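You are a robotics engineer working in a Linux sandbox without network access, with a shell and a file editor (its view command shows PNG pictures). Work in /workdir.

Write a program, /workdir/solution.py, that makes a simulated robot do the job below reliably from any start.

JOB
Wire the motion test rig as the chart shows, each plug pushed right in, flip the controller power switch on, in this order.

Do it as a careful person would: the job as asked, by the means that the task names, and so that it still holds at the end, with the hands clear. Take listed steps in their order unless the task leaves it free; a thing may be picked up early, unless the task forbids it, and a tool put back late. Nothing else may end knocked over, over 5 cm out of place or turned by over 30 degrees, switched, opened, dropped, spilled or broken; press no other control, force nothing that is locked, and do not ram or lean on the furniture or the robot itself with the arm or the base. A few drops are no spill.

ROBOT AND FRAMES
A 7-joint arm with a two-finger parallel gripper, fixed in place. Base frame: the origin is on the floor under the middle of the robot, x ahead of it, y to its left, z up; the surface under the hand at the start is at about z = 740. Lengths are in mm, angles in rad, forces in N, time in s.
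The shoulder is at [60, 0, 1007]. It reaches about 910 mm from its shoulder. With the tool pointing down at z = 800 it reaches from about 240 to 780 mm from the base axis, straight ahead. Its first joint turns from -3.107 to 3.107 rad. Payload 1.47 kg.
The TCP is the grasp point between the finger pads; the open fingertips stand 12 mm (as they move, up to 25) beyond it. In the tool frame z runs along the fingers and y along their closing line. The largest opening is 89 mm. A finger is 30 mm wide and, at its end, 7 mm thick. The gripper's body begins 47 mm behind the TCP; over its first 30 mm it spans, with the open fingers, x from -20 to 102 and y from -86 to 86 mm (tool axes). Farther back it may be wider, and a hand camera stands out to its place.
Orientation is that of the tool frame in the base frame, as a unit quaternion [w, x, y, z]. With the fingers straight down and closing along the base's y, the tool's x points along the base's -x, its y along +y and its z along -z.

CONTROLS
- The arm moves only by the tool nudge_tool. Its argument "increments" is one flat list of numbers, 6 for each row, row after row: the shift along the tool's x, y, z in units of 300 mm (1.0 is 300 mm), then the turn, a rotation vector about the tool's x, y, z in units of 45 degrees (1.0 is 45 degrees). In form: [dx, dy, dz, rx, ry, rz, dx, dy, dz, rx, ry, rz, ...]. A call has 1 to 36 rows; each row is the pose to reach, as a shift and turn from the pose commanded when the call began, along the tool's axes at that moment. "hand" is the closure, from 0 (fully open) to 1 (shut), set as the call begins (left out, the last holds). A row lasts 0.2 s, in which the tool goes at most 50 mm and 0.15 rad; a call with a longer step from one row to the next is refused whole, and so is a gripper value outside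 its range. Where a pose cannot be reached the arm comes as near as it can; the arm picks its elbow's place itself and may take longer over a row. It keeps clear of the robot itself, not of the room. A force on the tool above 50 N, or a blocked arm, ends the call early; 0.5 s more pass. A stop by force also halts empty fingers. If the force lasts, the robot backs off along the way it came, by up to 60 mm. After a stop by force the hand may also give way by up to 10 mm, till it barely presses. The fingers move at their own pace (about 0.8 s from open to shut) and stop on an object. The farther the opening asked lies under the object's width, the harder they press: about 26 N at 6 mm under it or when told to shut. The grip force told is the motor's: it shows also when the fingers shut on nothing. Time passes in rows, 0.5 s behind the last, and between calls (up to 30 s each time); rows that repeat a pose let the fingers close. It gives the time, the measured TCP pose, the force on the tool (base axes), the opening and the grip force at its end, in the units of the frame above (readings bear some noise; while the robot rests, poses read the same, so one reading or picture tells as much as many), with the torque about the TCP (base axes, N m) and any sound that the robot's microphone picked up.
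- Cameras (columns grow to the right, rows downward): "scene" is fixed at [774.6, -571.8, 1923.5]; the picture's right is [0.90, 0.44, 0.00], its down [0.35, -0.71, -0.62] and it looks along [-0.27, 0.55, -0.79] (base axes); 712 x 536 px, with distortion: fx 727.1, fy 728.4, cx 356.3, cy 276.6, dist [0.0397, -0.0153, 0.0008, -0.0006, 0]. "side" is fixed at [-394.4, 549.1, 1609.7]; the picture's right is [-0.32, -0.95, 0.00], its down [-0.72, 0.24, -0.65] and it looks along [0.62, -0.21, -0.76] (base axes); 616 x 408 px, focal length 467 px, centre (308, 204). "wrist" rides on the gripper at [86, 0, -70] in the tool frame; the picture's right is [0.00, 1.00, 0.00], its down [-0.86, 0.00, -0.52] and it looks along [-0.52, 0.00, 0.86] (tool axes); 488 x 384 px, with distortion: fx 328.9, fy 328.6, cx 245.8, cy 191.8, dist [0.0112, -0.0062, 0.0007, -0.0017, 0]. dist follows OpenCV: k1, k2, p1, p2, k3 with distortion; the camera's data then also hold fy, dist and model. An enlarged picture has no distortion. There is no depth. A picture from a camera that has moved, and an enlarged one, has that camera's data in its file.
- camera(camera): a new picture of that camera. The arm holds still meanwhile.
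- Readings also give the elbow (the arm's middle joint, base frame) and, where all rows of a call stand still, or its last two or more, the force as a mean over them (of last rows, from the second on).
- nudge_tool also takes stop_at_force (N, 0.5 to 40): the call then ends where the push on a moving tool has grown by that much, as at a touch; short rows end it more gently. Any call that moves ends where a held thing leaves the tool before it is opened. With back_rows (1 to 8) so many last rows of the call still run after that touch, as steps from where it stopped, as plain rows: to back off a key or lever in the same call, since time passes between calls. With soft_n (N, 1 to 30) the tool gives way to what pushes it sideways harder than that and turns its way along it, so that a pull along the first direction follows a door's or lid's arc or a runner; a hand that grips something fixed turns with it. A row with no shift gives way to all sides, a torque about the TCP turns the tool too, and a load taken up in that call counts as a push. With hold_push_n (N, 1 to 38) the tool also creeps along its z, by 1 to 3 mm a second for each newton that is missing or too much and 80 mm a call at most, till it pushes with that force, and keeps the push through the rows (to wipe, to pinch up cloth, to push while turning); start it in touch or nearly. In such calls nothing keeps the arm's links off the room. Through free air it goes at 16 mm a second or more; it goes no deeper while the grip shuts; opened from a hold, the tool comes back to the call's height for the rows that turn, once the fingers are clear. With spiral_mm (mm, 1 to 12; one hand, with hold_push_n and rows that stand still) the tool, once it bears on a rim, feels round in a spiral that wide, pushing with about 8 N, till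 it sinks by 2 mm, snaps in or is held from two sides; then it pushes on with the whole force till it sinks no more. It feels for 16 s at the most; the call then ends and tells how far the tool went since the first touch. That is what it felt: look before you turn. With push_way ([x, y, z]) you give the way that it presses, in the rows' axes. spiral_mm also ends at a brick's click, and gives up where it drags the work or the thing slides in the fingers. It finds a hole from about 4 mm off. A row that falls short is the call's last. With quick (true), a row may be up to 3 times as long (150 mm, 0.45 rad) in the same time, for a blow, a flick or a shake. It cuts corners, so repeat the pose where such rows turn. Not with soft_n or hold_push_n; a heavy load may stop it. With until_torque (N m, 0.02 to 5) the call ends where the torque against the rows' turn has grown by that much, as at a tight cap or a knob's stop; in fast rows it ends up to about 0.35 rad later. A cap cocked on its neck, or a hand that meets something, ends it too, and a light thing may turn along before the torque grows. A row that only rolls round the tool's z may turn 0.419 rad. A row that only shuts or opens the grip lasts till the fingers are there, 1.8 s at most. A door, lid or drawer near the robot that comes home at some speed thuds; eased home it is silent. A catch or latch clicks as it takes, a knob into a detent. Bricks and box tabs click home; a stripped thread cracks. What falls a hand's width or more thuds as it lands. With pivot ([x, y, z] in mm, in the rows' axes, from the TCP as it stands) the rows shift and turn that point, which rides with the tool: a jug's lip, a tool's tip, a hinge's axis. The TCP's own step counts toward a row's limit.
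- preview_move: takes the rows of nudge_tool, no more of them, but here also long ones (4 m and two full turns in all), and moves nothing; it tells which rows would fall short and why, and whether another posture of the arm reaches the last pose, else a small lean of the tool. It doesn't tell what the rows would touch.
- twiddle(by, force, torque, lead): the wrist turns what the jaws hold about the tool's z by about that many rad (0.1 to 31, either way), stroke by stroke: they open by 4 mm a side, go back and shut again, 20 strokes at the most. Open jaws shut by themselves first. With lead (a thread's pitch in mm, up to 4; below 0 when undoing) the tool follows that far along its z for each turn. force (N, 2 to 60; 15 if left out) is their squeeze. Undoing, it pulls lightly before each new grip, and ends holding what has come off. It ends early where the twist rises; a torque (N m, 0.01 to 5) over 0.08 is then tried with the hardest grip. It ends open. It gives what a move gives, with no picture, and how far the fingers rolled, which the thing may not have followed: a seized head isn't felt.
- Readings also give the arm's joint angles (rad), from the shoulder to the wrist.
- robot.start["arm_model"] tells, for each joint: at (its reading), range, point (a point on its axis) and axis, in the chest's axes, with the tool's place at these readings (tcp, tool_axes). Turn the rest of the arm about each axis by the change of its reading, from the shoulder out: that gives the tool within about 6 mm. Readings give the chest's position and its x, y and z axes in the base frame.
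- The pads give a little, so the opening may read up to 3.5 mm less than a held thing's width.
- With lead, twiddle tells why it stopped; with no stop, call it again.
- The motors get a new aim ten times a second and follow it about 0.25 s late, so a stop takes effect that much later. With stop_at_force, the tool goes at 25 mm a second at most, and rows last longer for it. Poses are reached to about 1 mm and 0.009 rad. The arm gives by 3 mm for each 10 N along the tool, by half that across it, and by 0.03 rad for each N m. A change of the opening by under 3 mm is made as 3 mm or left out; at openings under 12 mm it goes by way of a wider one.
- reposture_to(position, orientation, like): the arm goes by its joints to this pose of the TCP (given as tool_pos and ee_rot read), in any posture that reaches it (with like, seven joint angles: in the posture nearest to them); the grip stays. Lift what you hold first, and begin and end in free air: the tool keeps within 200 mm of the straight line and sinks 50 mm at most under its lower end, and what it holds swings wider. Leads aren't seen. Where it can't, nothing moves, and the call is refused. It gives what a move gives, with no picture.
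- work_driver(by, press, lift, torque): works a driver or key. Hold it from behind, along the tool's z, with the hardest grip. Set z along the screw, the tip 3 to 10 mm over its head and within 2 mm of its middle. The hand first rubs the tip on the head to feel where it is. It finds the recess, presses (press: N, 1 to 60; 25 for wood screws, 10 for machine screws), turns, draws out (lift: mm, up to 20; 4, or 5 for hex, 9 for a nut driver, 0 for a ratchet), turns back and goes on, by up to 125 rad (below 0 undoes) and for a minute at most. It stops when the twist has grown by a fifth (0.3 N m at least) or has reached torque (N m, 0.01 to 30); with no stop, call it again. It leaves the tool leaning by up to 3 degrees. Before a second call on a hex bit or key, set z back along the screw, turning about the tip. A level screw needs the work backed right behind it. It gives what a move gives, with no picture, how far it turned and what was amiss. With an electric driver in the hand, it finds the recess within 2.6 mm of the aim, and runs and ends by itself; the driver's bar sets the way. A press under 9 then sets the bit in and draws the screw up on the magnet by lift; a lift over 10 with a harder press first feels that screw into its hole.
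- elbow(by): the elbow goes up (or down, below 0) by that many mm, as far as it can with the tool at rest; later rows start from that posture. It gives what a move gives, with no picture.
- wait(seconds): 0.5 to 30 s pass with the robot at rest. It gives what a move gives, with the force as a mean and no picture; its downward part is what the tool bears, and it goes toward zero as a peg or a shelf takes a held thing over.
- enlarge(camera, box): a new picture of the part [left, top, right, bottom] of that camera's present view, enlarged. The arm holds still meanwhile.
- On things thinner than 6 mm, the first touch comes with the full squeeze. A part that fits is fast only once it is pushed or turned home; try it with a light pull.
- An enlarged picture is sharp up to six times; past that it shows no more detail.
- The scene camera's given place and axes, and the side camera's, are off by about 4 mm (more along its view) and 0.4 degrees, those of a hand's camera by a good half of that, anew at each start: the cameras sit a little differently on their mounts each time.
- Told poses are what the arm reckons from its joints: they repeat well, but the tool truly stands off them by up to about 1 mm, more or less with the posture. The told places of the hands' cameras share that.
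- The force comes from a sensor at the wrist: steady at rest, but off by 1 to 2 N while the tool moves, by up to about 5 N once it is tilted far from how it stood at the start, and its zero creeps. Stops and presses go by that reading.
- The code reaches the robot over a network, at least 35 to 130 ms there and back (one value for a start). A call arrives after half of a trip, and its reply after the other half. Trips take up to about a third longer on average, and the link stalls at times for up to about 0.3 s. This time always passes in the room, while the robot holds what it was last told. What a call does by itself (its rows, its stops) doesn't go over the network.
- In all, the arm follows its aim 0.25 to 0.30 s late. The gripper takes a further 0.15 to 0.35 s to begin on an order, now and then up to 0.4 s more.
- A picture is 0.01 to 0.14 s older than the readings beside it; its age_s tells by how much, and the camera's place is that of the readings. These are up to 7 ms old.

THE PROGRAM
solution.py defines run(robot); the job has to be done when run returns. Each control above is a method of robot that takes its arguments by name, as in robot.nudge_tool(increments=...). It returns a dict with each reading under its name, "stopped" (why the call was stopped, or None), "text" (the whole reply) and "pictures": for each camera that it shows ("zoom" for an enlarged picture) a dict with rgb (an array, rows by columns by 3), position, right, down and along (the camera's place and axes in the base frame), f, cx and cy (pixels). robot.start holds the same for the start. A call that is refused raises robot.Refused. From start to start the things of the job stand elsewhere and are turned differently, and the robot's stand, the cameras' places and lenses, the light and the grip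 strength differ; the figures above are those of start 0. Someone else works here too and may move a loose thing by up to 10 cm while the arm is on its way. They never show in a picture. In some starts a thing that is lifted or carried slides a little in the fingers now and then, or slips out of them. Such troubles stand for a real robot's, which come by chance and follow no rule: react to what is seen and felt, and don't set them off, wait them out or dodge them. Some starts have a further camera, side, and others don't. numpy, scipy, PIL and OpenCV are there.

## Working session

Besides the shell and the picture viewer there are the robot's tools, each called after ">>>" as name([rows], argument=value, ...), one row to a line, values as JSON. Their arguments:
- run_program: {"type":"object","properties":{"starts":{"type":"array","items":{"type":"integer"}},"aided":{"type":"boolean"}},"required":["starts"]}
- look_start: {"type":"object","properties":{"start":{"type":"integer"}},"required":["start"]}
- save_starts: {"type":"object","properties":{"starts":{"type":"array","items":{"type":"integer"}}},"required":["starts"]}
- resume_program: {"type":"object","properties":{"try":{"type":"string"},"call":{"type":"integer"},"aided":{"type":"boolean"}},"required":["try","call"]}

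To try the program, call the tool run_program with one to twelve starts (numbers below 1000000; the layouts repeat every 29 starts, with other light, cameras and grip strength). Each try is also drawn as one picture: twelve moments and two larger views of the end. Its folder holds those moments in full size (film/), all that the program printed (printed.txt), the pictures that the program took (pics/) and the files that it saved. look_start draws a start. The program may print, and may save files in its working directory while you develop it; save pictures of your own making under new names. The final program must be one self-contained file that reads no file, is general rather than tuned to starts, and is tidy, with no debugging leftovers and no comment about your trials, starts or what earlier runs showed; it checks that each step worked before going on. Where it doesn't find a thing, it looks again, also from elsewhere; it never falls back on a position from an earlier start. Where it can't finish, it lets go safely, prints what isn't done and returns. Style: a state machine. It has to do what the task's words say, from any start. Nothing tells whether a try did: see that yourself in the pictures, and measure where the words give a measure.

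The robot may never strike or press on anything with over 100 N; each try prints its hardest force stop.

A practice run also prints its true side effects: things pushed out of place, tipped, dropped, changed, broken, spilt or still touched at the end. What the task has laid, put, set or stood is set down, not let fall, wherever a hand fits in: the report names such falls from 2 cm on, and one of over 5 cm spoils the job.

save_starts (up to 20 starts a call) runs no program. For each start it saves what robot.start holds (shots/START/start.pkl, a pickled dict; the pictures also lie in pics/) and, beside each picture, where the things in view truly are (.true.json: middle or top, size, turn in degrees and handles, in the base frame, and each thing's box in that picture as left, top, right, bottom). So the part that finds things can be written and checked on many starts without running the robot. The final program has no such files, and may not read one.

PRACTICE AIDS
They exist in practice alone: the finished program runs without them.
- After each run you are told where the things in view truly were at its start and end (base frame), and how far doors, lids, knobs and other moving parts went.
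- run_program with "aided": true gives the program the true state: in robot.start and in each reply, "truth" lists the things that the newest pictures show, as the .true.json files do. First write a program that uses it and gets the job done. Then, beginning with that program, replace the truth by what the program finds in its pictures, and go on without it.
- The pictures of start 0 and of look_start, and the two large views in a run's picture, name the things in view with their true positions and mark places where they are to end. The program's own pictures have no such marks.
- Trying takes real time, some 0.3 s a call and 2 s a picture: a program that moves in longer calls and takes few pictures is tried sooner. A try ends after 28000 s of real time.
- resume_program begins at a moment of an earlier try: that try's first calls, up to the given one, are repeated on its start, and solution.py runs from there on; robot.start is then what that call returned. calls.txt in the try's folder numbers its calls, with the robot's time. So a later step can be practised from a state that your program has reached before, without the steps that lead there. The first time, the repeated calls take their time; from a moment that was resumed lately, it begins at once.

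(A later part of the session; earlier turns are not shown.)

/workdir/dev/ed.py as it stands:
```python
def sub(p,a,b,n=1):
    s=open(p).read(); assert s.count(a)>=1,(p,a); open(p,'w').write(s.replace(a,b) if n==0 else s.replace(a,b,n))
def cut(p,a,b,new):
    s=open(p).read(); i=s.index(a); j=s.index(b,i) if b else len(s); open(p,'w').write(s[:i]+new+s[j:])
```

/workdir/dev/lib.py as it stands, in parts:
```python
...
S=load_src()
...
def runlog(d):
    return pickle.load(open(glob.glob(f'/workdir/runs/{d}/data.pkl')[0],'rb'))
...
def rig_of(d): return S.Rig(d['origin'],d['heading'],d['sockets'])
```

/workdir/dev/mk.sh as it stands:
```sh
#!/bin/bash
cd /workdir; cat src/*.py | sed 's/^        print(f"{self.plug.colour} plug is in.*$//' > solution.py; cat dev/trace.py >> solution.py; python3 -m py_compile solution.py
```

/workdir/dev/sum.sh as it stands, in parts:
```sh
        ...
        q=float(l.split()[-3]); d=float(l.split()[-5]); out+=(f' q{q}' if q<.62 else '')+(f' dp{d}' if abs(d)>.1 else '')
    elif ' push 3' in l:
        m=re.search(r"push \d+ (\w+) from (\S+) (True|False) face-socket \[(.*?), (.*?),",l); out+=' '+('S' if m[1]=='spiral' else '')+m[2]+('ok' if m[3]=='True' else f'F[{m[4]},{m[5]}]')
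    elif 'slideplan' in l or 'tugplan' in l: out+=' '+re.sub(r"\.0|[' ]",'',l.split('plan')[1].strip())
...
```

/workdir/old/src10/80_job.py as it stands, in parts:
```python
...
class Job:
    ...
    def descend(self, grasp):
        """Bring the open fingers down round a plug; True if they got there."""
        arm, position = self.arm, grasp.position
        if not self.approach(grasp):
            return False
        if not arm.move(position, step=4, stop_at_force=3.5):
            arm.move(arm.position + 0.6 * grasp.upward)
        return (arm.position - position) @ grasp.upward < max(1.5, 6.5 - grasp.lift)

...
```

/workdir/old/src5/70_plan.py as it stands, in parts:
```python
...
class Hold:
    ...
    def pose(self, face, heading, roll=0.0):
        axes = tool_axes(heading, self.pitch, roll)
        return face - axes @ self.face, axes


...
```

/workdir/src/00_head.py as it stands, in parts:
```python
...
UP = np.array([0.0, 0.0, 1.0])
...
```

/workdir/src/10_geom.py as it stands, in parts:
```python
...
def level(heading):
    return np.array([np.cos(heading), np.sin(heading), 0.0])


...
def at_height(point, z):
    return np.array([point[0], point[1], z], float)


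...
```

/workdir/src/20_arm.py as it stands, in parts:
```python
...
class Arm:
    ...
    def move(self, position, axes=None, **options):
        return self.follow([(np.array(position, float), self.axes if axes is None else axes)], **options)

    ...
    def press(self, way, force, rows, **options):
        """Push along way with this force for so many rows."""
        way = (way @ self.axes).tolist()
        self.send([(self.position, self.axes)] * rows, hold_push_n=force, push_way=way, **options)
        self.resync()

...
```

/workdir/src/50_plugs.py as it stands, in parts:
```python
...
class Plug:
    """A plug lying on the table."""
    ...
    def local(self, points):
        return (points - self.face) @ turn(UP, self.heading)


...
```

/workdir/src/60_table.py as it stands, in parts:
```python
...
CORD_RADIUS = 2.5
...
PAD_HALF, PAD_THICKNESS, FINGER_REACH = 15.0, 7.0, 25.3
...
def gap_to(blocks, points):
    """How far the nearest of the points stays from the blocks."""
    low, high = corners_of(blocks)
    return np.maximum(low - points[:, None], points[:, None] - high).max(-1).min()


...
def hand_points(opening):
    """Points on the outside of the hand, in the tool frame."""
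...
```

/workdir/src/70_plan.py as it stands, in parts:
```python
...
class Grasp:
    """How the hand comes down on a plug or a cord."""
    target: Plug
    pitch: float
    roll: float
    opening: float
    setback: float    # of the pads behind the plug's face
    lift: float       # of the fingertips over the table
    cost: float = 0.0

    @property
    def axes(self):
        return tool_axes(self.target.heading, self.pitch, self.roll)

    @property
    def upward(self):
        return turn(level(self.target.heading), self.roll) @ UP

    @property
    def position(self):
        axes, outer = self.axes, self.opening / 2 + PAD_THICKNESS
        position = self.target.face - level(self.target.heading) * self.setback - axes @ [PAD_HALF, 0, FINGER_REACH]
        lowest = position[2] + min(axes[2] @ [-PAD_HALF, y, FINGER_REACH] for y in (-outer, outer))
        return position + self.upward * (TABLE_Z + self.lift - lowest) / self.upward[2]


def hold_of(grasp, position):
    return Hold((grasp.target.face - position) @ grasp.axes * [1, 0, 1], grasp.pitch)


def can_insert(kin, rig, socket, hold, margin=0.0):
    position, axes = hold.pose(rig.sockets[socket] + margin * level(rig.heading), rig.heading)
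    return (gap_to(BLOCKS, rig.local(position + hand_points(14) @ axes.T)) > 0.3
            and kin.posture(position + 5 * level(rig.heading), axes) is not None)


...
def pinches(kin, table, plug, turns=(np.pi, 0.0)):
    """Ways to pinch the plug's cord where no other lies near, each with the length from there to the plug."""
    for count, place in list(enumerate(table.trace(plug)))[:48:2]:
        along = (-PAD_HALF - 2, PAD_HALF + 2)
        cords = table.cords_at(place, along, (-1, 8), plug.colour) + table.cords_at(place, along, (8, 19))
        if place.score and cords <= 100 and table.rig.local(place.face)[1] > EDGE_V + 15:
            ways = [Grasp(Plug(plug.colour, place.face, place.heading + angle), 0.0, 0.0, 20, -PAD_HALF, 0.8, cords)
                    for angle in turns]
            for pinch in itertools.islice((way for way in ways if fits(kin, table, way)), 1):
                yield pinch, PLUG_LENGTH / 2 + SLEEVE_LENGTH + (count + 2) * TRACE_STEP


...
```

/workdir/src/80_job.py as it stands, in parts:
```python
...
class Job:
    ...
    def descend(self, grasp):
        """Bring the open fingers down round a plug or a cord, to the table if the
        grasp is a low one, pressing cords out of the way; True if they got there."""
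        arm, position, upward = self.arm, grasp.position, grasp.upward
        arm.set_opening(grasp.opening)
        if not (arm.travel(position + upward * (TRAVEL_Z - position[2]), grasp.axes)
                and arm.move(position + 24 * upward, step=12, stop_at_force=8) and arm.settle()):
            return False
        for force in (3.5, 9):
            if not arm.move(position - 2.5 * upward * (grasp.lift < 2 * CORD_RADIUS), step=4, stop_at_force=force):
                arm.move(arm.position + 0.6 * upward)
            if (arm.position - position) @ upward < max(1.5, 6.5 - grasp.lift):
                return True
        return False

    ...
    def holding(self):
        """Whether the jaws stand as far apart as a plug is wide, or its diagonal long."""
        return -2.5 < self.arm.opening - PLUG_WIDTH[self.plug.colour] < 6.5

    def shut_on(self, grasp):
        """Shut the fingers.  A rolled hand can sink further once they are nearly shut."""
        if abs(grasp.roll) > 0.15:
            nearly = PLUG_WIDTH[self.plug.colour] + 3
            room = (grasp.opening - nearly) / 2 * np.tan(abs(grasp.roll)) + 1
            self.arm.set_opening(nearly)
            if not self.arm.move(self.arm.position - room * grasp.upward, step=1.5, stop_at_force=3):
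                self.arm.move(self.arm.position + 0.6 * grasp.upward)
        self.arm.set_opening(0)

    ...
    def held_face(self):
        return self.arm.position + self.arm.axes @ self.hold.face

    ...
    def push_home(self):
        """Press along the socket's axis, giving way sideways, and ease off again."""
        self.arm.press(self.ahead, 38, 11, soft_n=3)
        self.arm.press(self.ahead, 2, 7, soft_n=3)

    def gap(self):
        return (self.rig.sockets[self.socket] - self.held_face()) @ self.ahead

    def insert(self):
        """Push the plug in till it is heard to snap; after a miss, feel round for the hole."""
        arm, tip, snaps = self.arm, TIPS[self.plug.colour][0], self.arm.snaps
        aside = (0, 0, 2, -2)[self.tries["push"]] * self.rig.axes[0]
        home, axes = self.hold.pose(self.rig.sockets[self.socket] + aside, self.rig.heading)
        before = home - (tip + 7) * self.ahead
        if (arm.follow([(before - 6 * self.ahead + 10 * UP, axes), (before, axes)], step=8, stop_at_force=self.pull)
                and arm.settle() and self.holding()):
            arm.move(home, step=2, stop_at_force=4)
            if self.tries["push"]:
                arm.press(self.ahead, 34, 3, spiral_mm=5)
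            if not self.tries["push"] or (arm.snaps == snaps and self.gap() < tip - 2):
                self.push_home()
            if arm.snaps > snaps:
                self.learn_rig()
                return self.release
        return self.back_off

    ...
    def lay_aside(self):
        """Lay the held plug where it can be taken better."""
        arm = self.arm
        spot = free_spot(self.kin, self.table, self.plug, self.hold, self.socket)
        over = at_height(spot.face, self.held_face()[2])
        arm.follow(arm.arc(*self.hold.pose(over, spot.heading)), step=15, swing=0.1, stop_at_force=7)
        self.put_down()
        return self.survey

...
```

```bash
cd /workdir; for r in 028 036 047 052; do echo -n "$r: pushes "; cat runs/${r}_*/log.txt | grep -c "push 38"; echo -n "  failed "; cat runs/${r}_*/log.txt | grep "push 38" | grep -c False; echo -n "  dp "; dev/sum.sh $(ls runs | grep ^$r) | grep -o "dp-\?0\.[2-9]" | wc -l; done; sed -n '/^#151 /,/^#174 /p' runs/052_start203/log.txt | cut -c1-170; for a in "210 255 285" "214 55 80" "222 24 50" "265 24 52" "218 85 110" "210 120 148"; do set -- $a; echo "=== $1"; awk -v a=$2 -v b=$3 '/^#[0-9]+ /{n=substr($1,2)+0} n>=a&&n<=b' runs/052_start$1/log.txt | grep -v "table #\|choose\|survey" | cut -c1-165 | sed 's/stopped in row \([0-9]*\): the force on the tool changed by as much as was as[a-z]*/row \1/'; done
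```

```text
028: pushes 131
  failed 12
  dp 7
036: pushes 110
  failed 1
  dp 0
047: pushes 129
  failed 12
  dp 4
052: pushes 124
  failed 4
  dp 7
#151 273s choose 
#151 273s aim ('red', 'X motor', 1.29)
     table #153 r(408,-126,94|1.27)
#153 279s grip {'p': 0.12, 'r': -0.0, 'o': 26, 's': 5, 'l': np.float64(1.8), 'c': 0.2}
#158 290s lift 14.8
#159 292s lay_aside 
#164 302s survey 
     table #174 b(236,-102,78|1.24) g(485,-211,82|1.23) g(123,-256,-97|1.21) r(46,-92,-82|1.32) r(406,-129,94|1.26) w(-67,-180,89|1.25) w(-431,-172,-88|1.18)
#174 316s choose 
=== 210
#256 466s aim ('red', 'controller X', 1.26)
#258 471s grip {'p': 0.0, 'r': 0.0, 'o': 26, 's': 5, 'l': np.float64(1.8), 'c': 0.0}
     #265 STOP row 7  F [0.0, -0.2, 0.2] z 765.5 w 25.6
#267 486s lift 14.8
#268 488s carry 
#270 497s check_hold ([0.8, 0.5, 0.1], 15.2)
     held #271 [19.8, 0.0, 18.7] d [2.3, 0.7, -0.1] roll -0.0 pitch 0.0 d -0.006 q 0.79 w 15.2
#271 497s insert 
     #276 STOP row 5  F [-0.1, -0.4, -0.4] z 795.4 w 15.2
     push 38 soft from 16.3 False face-socket [1.1, 2.0, -10.8] F [-3.2, -45.2, 7.3] w 14.8 tilt [0.061, -0.005, 0.01]
     push 2 soft from -2.0 False face-socket [-0.5, 1.8, -1.0] F [-0.4, -4.8, 0.8] w 14.8 tilt [0.064, 0.003, 0.022]
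#278 510s back_off 
#280 513s check_hold ([0.8, 0.5, 0.1], 14.8)
     held #281 [22.2, 0.7, 18.6] d [-6.2, -1.0, -13.2] roll -0.0 pitch 0.0 d -0.607 q 0.7 w 14.8
#281 513s lay_aside 
     #283 STOP row 7  F [0.7, 0.2, -2.1] z 798.5 w 14.8
=== 214
#55 102s aim ('white', 'controller STOP', 1.12)
#57 107s grip {'p': 0.0, 'r': -0.0, 'o': 26, 's': 5, 'l': np.float64(1.8), 'c': 0.0}
#65 122s lift 14.1
#66 123s carry 
#68 131s check_hold ([0.2, 0.2, 0.1], 14.1)
     held #69 [19.9, -0.0, 18.6] d [0.7, -0.1, 0.4] roll -0.02 pitch 0.0 d 0.008 q 0.66 w 14.1
#69 131s insert 
     #72 STOP row 8  F [-0.1, 0.0, 0.0] z 795.7 w 14.1
     push 38 soft from 13.4 False face-socket [0.1, 2.1, -15.5] F [-0.1, -28.8, -4.6] w 14.1 tilt [0.09, -0.01, -0.005]
     push 2 soft from -2.1 False face-socket [0.3, 3.1, -6.7] F [0.3, -2.2, -1.2] w 14.1 tilt [0.038, -0.006, -0.003]
#74 142s back_off 
#76 146s check_hold ([0.2, 0.2, 0.1], 14.1)
     held #77 [20.6, -0.1, 19.0] d [-13.0, 0.3, -6.7] roll 0.01 pitch 0.0 d -0.646 q 0.63 w 14.1
#77 146s lay_aside 
=== 222
#24 32s aim ('yellow', 'bed probe', 1.34)
#27 39s grip {'p': 0.12, 'r': 0.0, 'o': 26, 's': 5, 'l': np.float64(1.8), 'c': 0.2}
     #32 STOP row 7  F [-0.3, -0.1, 0.4] z 766.3 w 25.6
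#34 52s lift 14.0
#35 55s carry 
#37 61s check_hold ([0.1, 0.4, 0.1], 14.0)
     held #38 [20.9, -0.0, 23.1] d [0.3, -0.7, 1.2] roll 0.0 pitch 0.12 d -0.006 q 0.72 w 14.0
#38 61s insert 
     #43 STOP row 8  F [-0.5, -0.1, -0.1] z 799.3 w 14.0
     push 38 soft from 13.0 False face-socket [-2.1, -0.7, -12.6] F [1.9, -29.4, -3.0] w 14.0 tilt [0.096, 0.016, -0.003]
     push 2 soft from 0.7 False face-socket [1.0, -0.2, -2.2] F [0.3, -2.9, -0.6] w 14.0 tilt [0.031, 0.011, 0.004]
#45 74s back_off 
#47 77s check_hold ([0.1, 0.4, 0.1], 14.0)
     held #48 [21.2, -0.7, 24.2] d [-8.7, 0.3, -8.6] roll 0.03 pitch 0.12 d -0.612 q 0.59 w 14.0
#48 77s lay_aside 
=== 265
#24 34s aim ('white', 'end stop', 1.21)
#27 41s grip {'p': 0.0, 'r': 0.0, 'o': 26, 's': 5, 'l': np.float64(1.8), 'c': 0.0}
#36 56s lift 13.9
#37 58s carry 
#39 71s check_hold ([0.5, 0.3, 0.0], 13.9)
     held #40 [19.2, -0.0, 18.3] d [-1.3, -0.2, 0.3] roll 0.0 pitch 0.0 d 0.002 q 0.7 w 13.9
#40 71s insert 
     #45 STOP row 7  F [-0.8, -0.9, 0.0] z 796.6 w 13.9
     push 38 soft from 12.7 False face-socket [-1.3, 2.4, -13.9] F [1.9, -34.8, -1.2] w 13.9 tilt [0.069, 0.007, 0.002]
     push 2 soft from -2.4 False face-socket [0.2, 2.7, -3.1] F [-0.6, -2.7, -0.6] w 13.9 tilt [0.036, 0.006, 0.001]
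#47 84s back_off 
#49 88s check_hold ([0.4, 0.3, 0.0], 13.9)
     held #50 [17.9, -0.2, 18.6] d [-8.0, 0.2, -9.1] roll 0.0 pitch 0.0 d -0.524 q 0.61 w 13.9
#50 88s lay_aside 
=== 218
#92 155s aim ('yellow', 'controller PROBE', 1.31)
#94 160s grip {'p': 0.0, 'r': -0.0, 'o': 26, 's': 5, 'l': np.float64(1.8), 'c': 0.0}
     #101 STOP row 7  F [0.5, 0.4, 1.0] z 765.0 w 26.0
#103 175s lift 14.0
#104 177s carry 
#106 184s check_hold ([0.6, 0.2, 0.2], 14.0)
     held #107 [20.1, 0.0, 18.8] d [0.4, 0.0, 2.4] roll 0.01 pitch 0.0 d -0.388 q 0.71 w 14.0
#107 184s lay_aside 
     #109 STOP row 12  F [0.9, 1.3, 0.5] z 775.4 w 14.0
=== 210
#128 224s aim ('white', 'controller STOP', 1.19)
#130 229s grip {'p': 0.34, 'r': 0.2, 'o': 26, 's': 5, 'l': np.float64(1.6), 'c': 1.5}
     #137 STOP row 7  F [-0.8, -0.7, 0.5] z 771.9 w 26.4
     #140 STOP row 2  F [-0.5, -0.7, 0.3] z 771.1 w 17.2
#142 248s lift 14.4
#143 250s carry 
#145 257s check_hold ([0.7, 0.3, 0.0], 14.4)
     held #146 [16.9, 0.0, 33.9] d [-2.0, 0.7, -3.8] roll 0.07 pitch 0.34 d -0.439 q 0.55 w 14.4
#146 257s lay_aside 
     #148 STOP row 13  F [0.2, 0.0, -0.7] z 781.9 w 14.4
```

```bash
cd /workdir; cat > /tmp/e.py <<'E'
import sys; sys.path.insert(0,'dev')
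from ed import *
P='src/70_plan.py'; J='src/80_job.py'
sub(J,'''        """Bring the open fingers down round a plug or a cord, to the table if the
        grasp is a low one, pressing cords out of the way; True if they got there."""''','''        """Bring the open fingers down round a plug or a cord, pressing other
        cords out of the way; True if they got there."""''')
sub(J,'arm.move(position - 2.5 * upward * (grasp.lift < 2 * CORD_RADIUS), step=4,','arm.move(position, step=4,')
sub(P,'20, -PAD_HALF, 0.8, cords)','20, -PAD_HALF, -1.7, cords)')
sub(P,"# of the fingertips over the table","# of the fingertips over the table; below 0 they go on till they touch it")
sub(J,'np.tan(abs(grasp.roll)) + 1\n','np.tan(abs(grasp.roll)) + 2\n')
E
python3 /tmp/e.py; cat > /tmp/c.py <<'E'
import sys; sys.path.insert(0,'/workdir/dev')
from lib import *
e=[e for e in runlog('052_start203') if e[0]=='table'][0]; rig=rig_of(e[3])
p=S.Plug('red',np.array([300,300,747.]),0.)
for so in rig.sockets:
    out=[]
    for pitch in S.PITCHES:
        g=S.Grasp(p,pitch,0,26,5,1.8)
        row=[]
        for m,dz in((0,0),(2.5,0),(0,-2),(2.5,-1)):
            h=S.hold_of(g,g.position+dz*S.UP); P,A=h.pose(rig.sockets[so]+m*S.level(rig.heading),rig.heading)
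            row.append(round(float(S.gap_to(S.BLOCKS,rig.local(P+S.hand_points(14)@A.T))),1))
        out.append(row)
    print(so,out)
E
python3 /tmp/c.py; awk '/^#[0-9]+ /{n=substr($1,2)+0} n>=55&&n<=67' runs/052_start224/log.txt | cut -c1-150 | grep -v table; awk '/^#[0-9]+ /{n=substr($1,2)+0} n>=135&&n<=150' runs/052_start265/log.txt | cut -c1-150| grep -v table
```

```text
controller X [[5.0, 2.5, 5.0, 2.5], [5.0, 2.5, 5.0, 2.5], [5.0, 2.5, 5.0, 2.5], [5.0, 2.5, 5.0, 2.5]]
X motor [[-2.1, -2.1, -2.1, -2.1], [1.9, 1.4, -0.1, 0.9], [5.1, 2.6, 5.1, 2.6], [5.1, 2.6, 5.1, 2.6]]
controller Y [[5.2, 2.7, 5.2, 2.7], [5.2, 2.7, 5.2, 2.7], [5.2, 2.7, 5.2, 2.7], [5.2, 2.7, 5.2, 2.7]]
Y motor [[-2.4, -2.4, -2.4, -2.4], [1.9, 1.2, -0.1, 0.9], [4.9, 2.4, 4.9, 2.4], [4.9, 2.4, 4.9, 2.4]]
controller FAN [[4.8, 2.3, 4.8, 2.3], [4.8, 2.3, 4.8, 2.3], [4.8, 2.3, 4.8, 2.3], [4.8, 2.3, 4.8, 2.3]]
fan [[2.7, 0.2, 2.7, 0.2], [4.7, 2.2, 4.7, 2.2], [4.7, 2.2, 4.7, 2.2], [4.7, 2.2, 4.7, 2.2]]
controller STOP [[4.9, 2.4, 4.9, 2.4], [4.9, 2.4, 4.9, 2.4], [4.9, 2.4, 4.9, 2.4], [4.9, 2.4, 4.9, 2.4]]
end stop [[4.8, 2.3, 4.8, 2.3], [4.8, 2.3, 4.8, 2.3], [4.8, 2.3, 4.8, 2.3], [4.8, 2.3, 4.8, 2.3]]
controller PROBE [[5.0, 2.5, 5.0, 2.5], [5.0, 2.5, 5.0, 2.5], [5.0, 2.5, 5.0, 2.5], [5.0, 2.5, 5.0, 2.5]]
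bed probe [[-1.9, -1.9, -3.9, -2.9], [4.9, 2.5, 2.9, 2.5], [5.0, 2.5, 5.0, 2.5], [5.0, 2.5, 5.0, 2.5]]
#55 97s choose 
#55 97s aim ('blue', 'controller FAN', 1.37)
#57 102s grip {'p': 0.0, 'r': -0.0, 'o': 24, 's': 5, 'l': np.float64(6.0), 'c': 1.5}
#63 114s lift 14.0
#64 116s carry 
#66 125s check_hold ([0.0, 0.2, 0.3], 14.0)
     held #67 [20.2, -0.0, 25.0] d [-9.2, -0.4, -0.2] roll 0.0 pitch 0.0 d -0.005 q 0.59 w 14.0
#67 125s lay_aside 
     #69 STOP stopped in row 13: the force on the tool changed by as much as was ask  F [0.3, 0.0, 0.5] z 771.8 w 14.0
#137 242s choose 
#137 242s aim ('blue', 'fan', 1.24)
#139 248s grip {'p': 0.0, 'r': 0.0, 'o': 26, 's': 5, 'l': np.float64(1.8), 'c': 0.0}
     #144 STOP stopped in row 7: the force on the tool changed by as much as was aske  F [0.0, -0.9, 2.1] z 768.8 w 25.9
#146 261s lift 13.9
#147 263s carry 
#149 274s check_hold ([0.7, 0.2, -0.1], 13.9)
     held #150 [19.3, -0.0, 22.3] d [-0.8, -0.0, 0.1] roll -0.0 pitch 0.0 d -0.051 q 0.78 w 13.9
#150 274s lay_aside 
     #152 STOP stopped in row 12: the force on the tool changed by as much as was ask  F [0.1, -0.9, 1.1] z 770.3 w 13.9
```

```bash
cd /workdir; cat > /tmp/e.py <<'E'
import sys; sys.path.insert(0,'dev')
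from ed import *
P='src/70_plan.py'; J='src/80_job.py'
sub(P,"rig.sockets[socket] + margin * level(rig.heading), rig.heading)","rig.sockets[socket] + margin * (level(rig.heading) - 0.4 * UP), rig.heading)")
sub(J,'''        over = at_height(spot.face, self.held_face()[2])
''','''        over = at_height(spot.face, self.held_face()[2])
        self.failures[self.socket] += 0.25
''')
E
python3 /tmp/e.py; cat > dev/pushes.py <<'E'
import re,glob,sys,numpy as np
ok=[]
for f in sorted(sum((glob.glob(f'/workdir/runs/{r}_*/log.txt') for r in sys.argv[1:]),[])):
    L=open(f).read().split('\n')
    for i,l in enumerate(L):
        m=re.search(r"aim \('(\w+)', '(.*?)'",l)
        if m: col,so=m.groups(); n=0
        if 'held #' in l: h=l.split('#')[1]
        m=re.search(r"push 38 soft from (\S+) (\w+) face-socket (\[.*?\]) F (\[.*?\]) w (\S+) tilt (\[.*?\])",l)
        if m:
            n+=1; fs=eval(m[3]); t=eval(m[6]); nx=re.search(r"face-socket (\[.*?\])",L[i+1] if 'push 2' in L[i+1] else l)[1]
            if m[2]=='False': print(f[14:-8],so,n,'from',m[1],fs,nx,'tilt',t[0],'F',eval(m[4])[1],'|',' '.join(h.split()[4:]))
            else: ok.append((col,float(m[1]),fs[2],t[0]))
for c in('red','green','blue','white','yellow'):
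    a=np.array([o[1:] for o in ok if o[0]==c]); print(c,len(a),np.percentile(a,[5,50,95],axis=0).round(2).T.tolist())
E
python3 dev/pushes.py 028 036 047 052 | cut -c1-200
```

```text
028_start106 Y motor 1 from 13.6 [-0.3, -3.5, -3.0] [-0.5, -3.1, -3.0] tilt 0.119 F -31.5 | d [1.4, -0.3, 0.2] roll -0.12 pitch 0.12 d -0.005 q 0.78 w 15.6
028_start106 Y motor 1 from 13.2 [-0.6, 3.0, -4.5] [-0.6, 3.1, -4.0] tilt 0.093 F -37.0 | d [3.7, 0.6, 1.1] roll 0.09 pitch 0.12 d -0.008 q 0.78 w 15.6
028_start106 Y motor 2 from 2.0 [-0.6, 3.1, -5.0] [-0.8, 3.1, -5.0] tilt -0.01 F -33.7 | d [2.0, 0.5, 1.0] roll 0.12 pitch 0.12 d -0.007 q 0.77 w 15.6
028_start106 Y motor 3 from 0.7 [-0.6, 3.9, -5.5] [-0.7, 3.8, -5.4] tilt -0.002 F -34.9 | d [2.0, 0.5, 1.0] roll 0.12 pitch 0.12 d -0.007 q 0.77 w 15.6
028_start106 Y motor 4 from 1.5 [-0.7, 3.7, -4.8] [-0.7, 3.7, -4.7] tilt 0.005 F -32.8 | d [2.0, 0.5, 1.0] roll 0.12 pitch 0.12 d -0.007 q 0.77 w 15.6
028_start110 controller X 1 from 20.2 [0.1, 0.2, -18.1] [-0.9, -3.7, -14.4] tilt 0.056 F -38.2 | d [-1.1, 0.8, 4.7] roll 0.0 pitch 0.0 d 0.039 q 0.61 w 13.9
028_start110 controller X 1 from 15.2 [0.1, -5.6, -7.4] [-1.1, -5.5, 1.5] tilt 0.099 F -42.8 | d [1.2, -0.7, -4.3] roll 0.01 pitch 0.0 d -0.167 q 0.6 w 13.9
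028_start110 controller X 1 from 16.9 [-0.2, -6.1, -8.0] [-1.1, -5.8, 0.1] tilt 0.113 F -31.9 | d [1.4, 0.6, -2.7] roll -0.02 pitch 0.0 d -0.154 q 0.6 w 13.9
028_start110 controller X 1 from 20.7 [0.3, -0.4, -19.6] [-0.1, -0.6, -18.0] tilt 0.076 F -36.8 | d [-1.8, 0.3, 4.7] roll 0.01 pitch 0.0 d 0.084 q 0.61 w 13.9
028_start110 controller X 1 from 22.0 [0.8, -6.9, -18.6] [-0.3, -7.6, -7.1] tilt 0.091 F -37.6 | d [-2.1, 1.9, 0.9] roll 0.02 pitch 0.0 d -0.072 q 0.66 w 15.5
028_start129 Y motor 1 from 20.4 [1.1, -4.3, -15.9] [0.0, -5.5, -12.9] tilt 0.075 F -23.4 | d [-1.8, -0.1, 5.0] roll -0.02 pitch 0.12 d 0.075 q 0.63 w 14.0
028_start129 Y motor 1 from 20.0 [0.8, -0.9, -16.3] [-0.5, -1.9, -13.9] tilt 0.069 F -24.5 | d [-2.2, -0.3, 4.8] roll -0.03 pitch 0.12 d 0.054 q 0.6 w 14.0
036_start164 Y motor 1 from 13.1 [-0.1, 3.8, -1.3] [0.2, 3.8, -1.0] tilt 0.106 F -37.1 | d [0.9, -0.5, 0.6] roll -0.11 pitch 0.12 d -0.016 q 0.73 w 15.6
047_start147 controller PROBE 1 from 15.5 [0.3, -2.3, -3.7] [0.4, -2.3, -3.1] tilt 0.106 F -33.5 | d [2.2, 0.0, 0.4] roll -0.01 pitch 0.0 d -0.005 q 0.71 w 14.1
047_start147 controller PROBE 2 from 6.9 [-0.1, -7.0, -2.3] [0.0, -6.9, -2.2] tilt 0.181 F -35.6 | d [-3.7, 0.3, -0.7] roll -0.0 pitch 0.0 d -0.058 q 0.75 w 14.1
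047_start147 controller Y 2 from 0.9 [0.2, 3.6, 3.1] [0.2, 3.2, 3.2] tilt -0.135 F -34.7 | d [2.5, 0.2, 0.4] roll 0.01 pitch 0.0 d -0.008 q 0.73 w 15.2
047_start174 controller FAN 1 from 10.6 [-0.0, -1.9, -5.8] [0.1, -2.5, -3.3] tilt 0.061 F -41.2 | d [3.0, -0.1, -8.0] roll -0.0 pitch 0.0 d -0.162 q 0.73 w 14.0
047_start178 controller Y 1 from 13.1 [0.6, -2.1, -5.0] [0.7, -2.0, -5.0] tilt 0.117 F -31.9 | d [2.4, -1.9, -0.6] roll -0.23 pitch 0.34 d -0.104 q 0.74 w 15.5
047_start179 Y motor 1 from 12.1 [0.5, 3.2, -2.4] [0.3, 3.1, -1.8] tilt 0.11 F -34.9 | d [1.1, -0.7, 0.3] roll -0.18 pitch 0.12 d -0.01 q 0.78 w 15.7
047_start185 fan 1 from 11.1 [-0.8, 4.8, 2.5] [-0.4, 8.9, 2.6] tilt -0.0 F 0.3 | d [1.4, 1.8, 5.0] roll 0.06 pitch 0.22 d 0.006 q 0.51 w 14.3
047_start187 bed probe 1 from 15.5 [-3.8, -11.1, -5.5] [3.2, -10.6, -0.3] tilt 0.111 F -34.2 | d [0.5, -0.1, 1.0] roll 0.0 pitch 0.12 d -0.01 q 0.72 w 13.9
047_start187 bed probe 2 from 4.2 [3.0, -4.3, -2.2] [3.1, -4.3, -2.3] tilt 0.164 F -35.6 | d [-5.0, 0.1, -1.4] roll 0.01 pitch 0.12 d -0.091 q 0.6 w 13.9
047_start187 controller PROBE 1 from 15.9 [-0.1, -6.0, -11.3] [1.2, -5.4, -2.8] tilt 0.112 F -30.3 | d [1.7, -0.1, 0.6] roll -0.03 pitch 0.0 d 0.008 q 0.74 w 13.9
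047_start187 end stop 1 from 14.9 [-2.5, -5.5, -9.8] [1.1, -5.1, -0.2] tilt 0.109 F -33.2 | d [0.2, 0.1, -1.7] roll 0.01 pitch 0.0 d -0.067 q 0.64 w 13.9
047_start198 bed probe 1 from 15.9 [-3.8, -6.8, -11.1] [0.2, -6.3, -1.8] tilt 0.102 F -32.2 | d [1.0, -0.3, 1.5] roll 0.01 pitch 0.12 d 0.003 q 0.7 w 13.9
052_start210 controller X 1 from 16.3 [1.1, 2.0, -10.8] [-0.5, 1.8, -1.0] tilt 0.061 F -45.2 | d [2.3, 0.7, -0.1] roll -0.0 pitch 0.0 d -0.006 q 0.79 w 15.2
052_start214 controller STOP 1 from 13.4 [0.1, 2.1, -15.5] [0.3, 3.1, -6.7] tilt 0.09 F -28.8 | d [0.7, -0.1, 0.4] roll -0.02 pitch 0.0 d 0.008 q 0.66 w 14.1
052_start222 bed probe 1 from 13.0 [-2.1, -0.7, -12.6] [1.0, -0.2, -2.2] tilt 0.096 F -29.4 | d [0.3, -0.7, 1.2] roll 0.0 pitch 0.12 d -0.006 q 0.72 w 14.0
052_start265 end stop 1 from 12.7 [-1.3, 2.4, -13.9] [0.2, 2.7, -3.1] tilt 0.069 F -34.8 | d [-1.3, -0.2, 0.3] roll 0.0 pitch 0.0 d 0.002 q 0.7 w 13.9
red 92 [[7.88, 12.3, 14.94], [-3.94, -2.9, -1.95], [0.08, 0.09, 0.1]]
green 93 [[8.32, 12.4, 14.78], [-4.0, -2.8, -1.86], [0.07, 0.09, 0.1]]
blue 92 [[6.22, 10.15, 12.7], [-4.0, -3.0, -1.95], [0.07, 0.09, 0.11]]
white 94 [[7.4, 11.7, 15.7], [-3.4, -2.4, -1.47], [0.05, 0.08, 0.1]]
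yellow 94 [[7.26, 11.45, 16.27], [-4.37, -2.95, -2.2], [0.07, 0.09, 0.1]]
```

```bash
cd /workdir; cat > /tmp/e.py <<'E'
import sys; sys.path.insert(0,'dev')
from ed import *
J='src/80_job.py'
cut(J,'''            if self.tries["push"]:
                arm.press(self.ahead, 34''','            if arm.snaps > snaps:','''            arm.press(self.ahead, 13, 6, soft_n=3)
            if self.gap() > tip - 6 and self.holding():
                arm.press(self.ahead, 20, 3, spiral_mm=5)
            if self.gap() < tip - 2 and self.holding():
                self.push_home()
''')
sub(J,'"""Push the plug in till it is heard to snap; after a miss, feel round for the hole."""','"""Ease the tip in, feeling round for the hole if it does not sink, and push till the plug is heard to snap."""')
sub('dev/sum.sh',"    elif ' push 3' in l:","""    elif ' push 13' in l:
        m=re.search(r"from (\\S+) (True|False) face-socket \\[(.*?), (.*?),",l); out+=f' {m[1]}>{-float(m[4]):g}'+'!'*(m[2]=='True')
    elif ' push 20' in l:
        m=re.search(r"from (\\S+) (True|False) face-socket \\[(.*?), (.*?),",l); out+=f' S{-float(m[4]):g}'+'!'*(m[2]=='True')
    elif ' push 3' in l:""")
sub('dev/sum.sh',"out+=' '+('S' if m[1]=='spiral' else '')+m[2]+('ok' if m[3]=='True' else f'F[{m[4]},{m[5]}]')","out+=' '+('ok' if m[3]=='True' else f'F[{m[4]},{m[5]}]')")
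E
python3 /tmp/e.py; dev/mk.sh; sed -n '/def insert/,/def back_off/p' src/80_job.py
```

```text
    def insert(self):
        """Ease the tip in, feeling round for the hole if it does not sink, and push till the plug is heard to snap."""
        arm, tip, snaps = self.arm, TIPS[self.plug.colour][0], self.arm.snaps
        aside = (0, 0, 2, -2)[self.tries["push"]] * self.rig.axes[0]
        home, axes = self.hold.pose(self.rig.sockets[self.socket] + aside, self.rig.heading)
        before = home - (tip + 7) * self.ahead
        if (arm.follow([(before - 6 * self.ahead + 10 * UP, axes), (before, axes)], step=8, stop_at_force=self.pull)
                and arm.settle() and self.holding()):
            arm.move(home, step=2, stop_at_force=4)
            arm.press(self.ahead, 13, 6, soft_n=3)
            if self.gap() > tip - 6 and self.holding():
                arm.press(self.ahead, 20, 3, spiral_mm=5)
            if self.gap() < tip - 2 and self.holding():
                self.push_home()
            if arm.snaps > snaps:
                self.learn_rig()
                return self.release
        return self.back_off

    def back_off(self):
```

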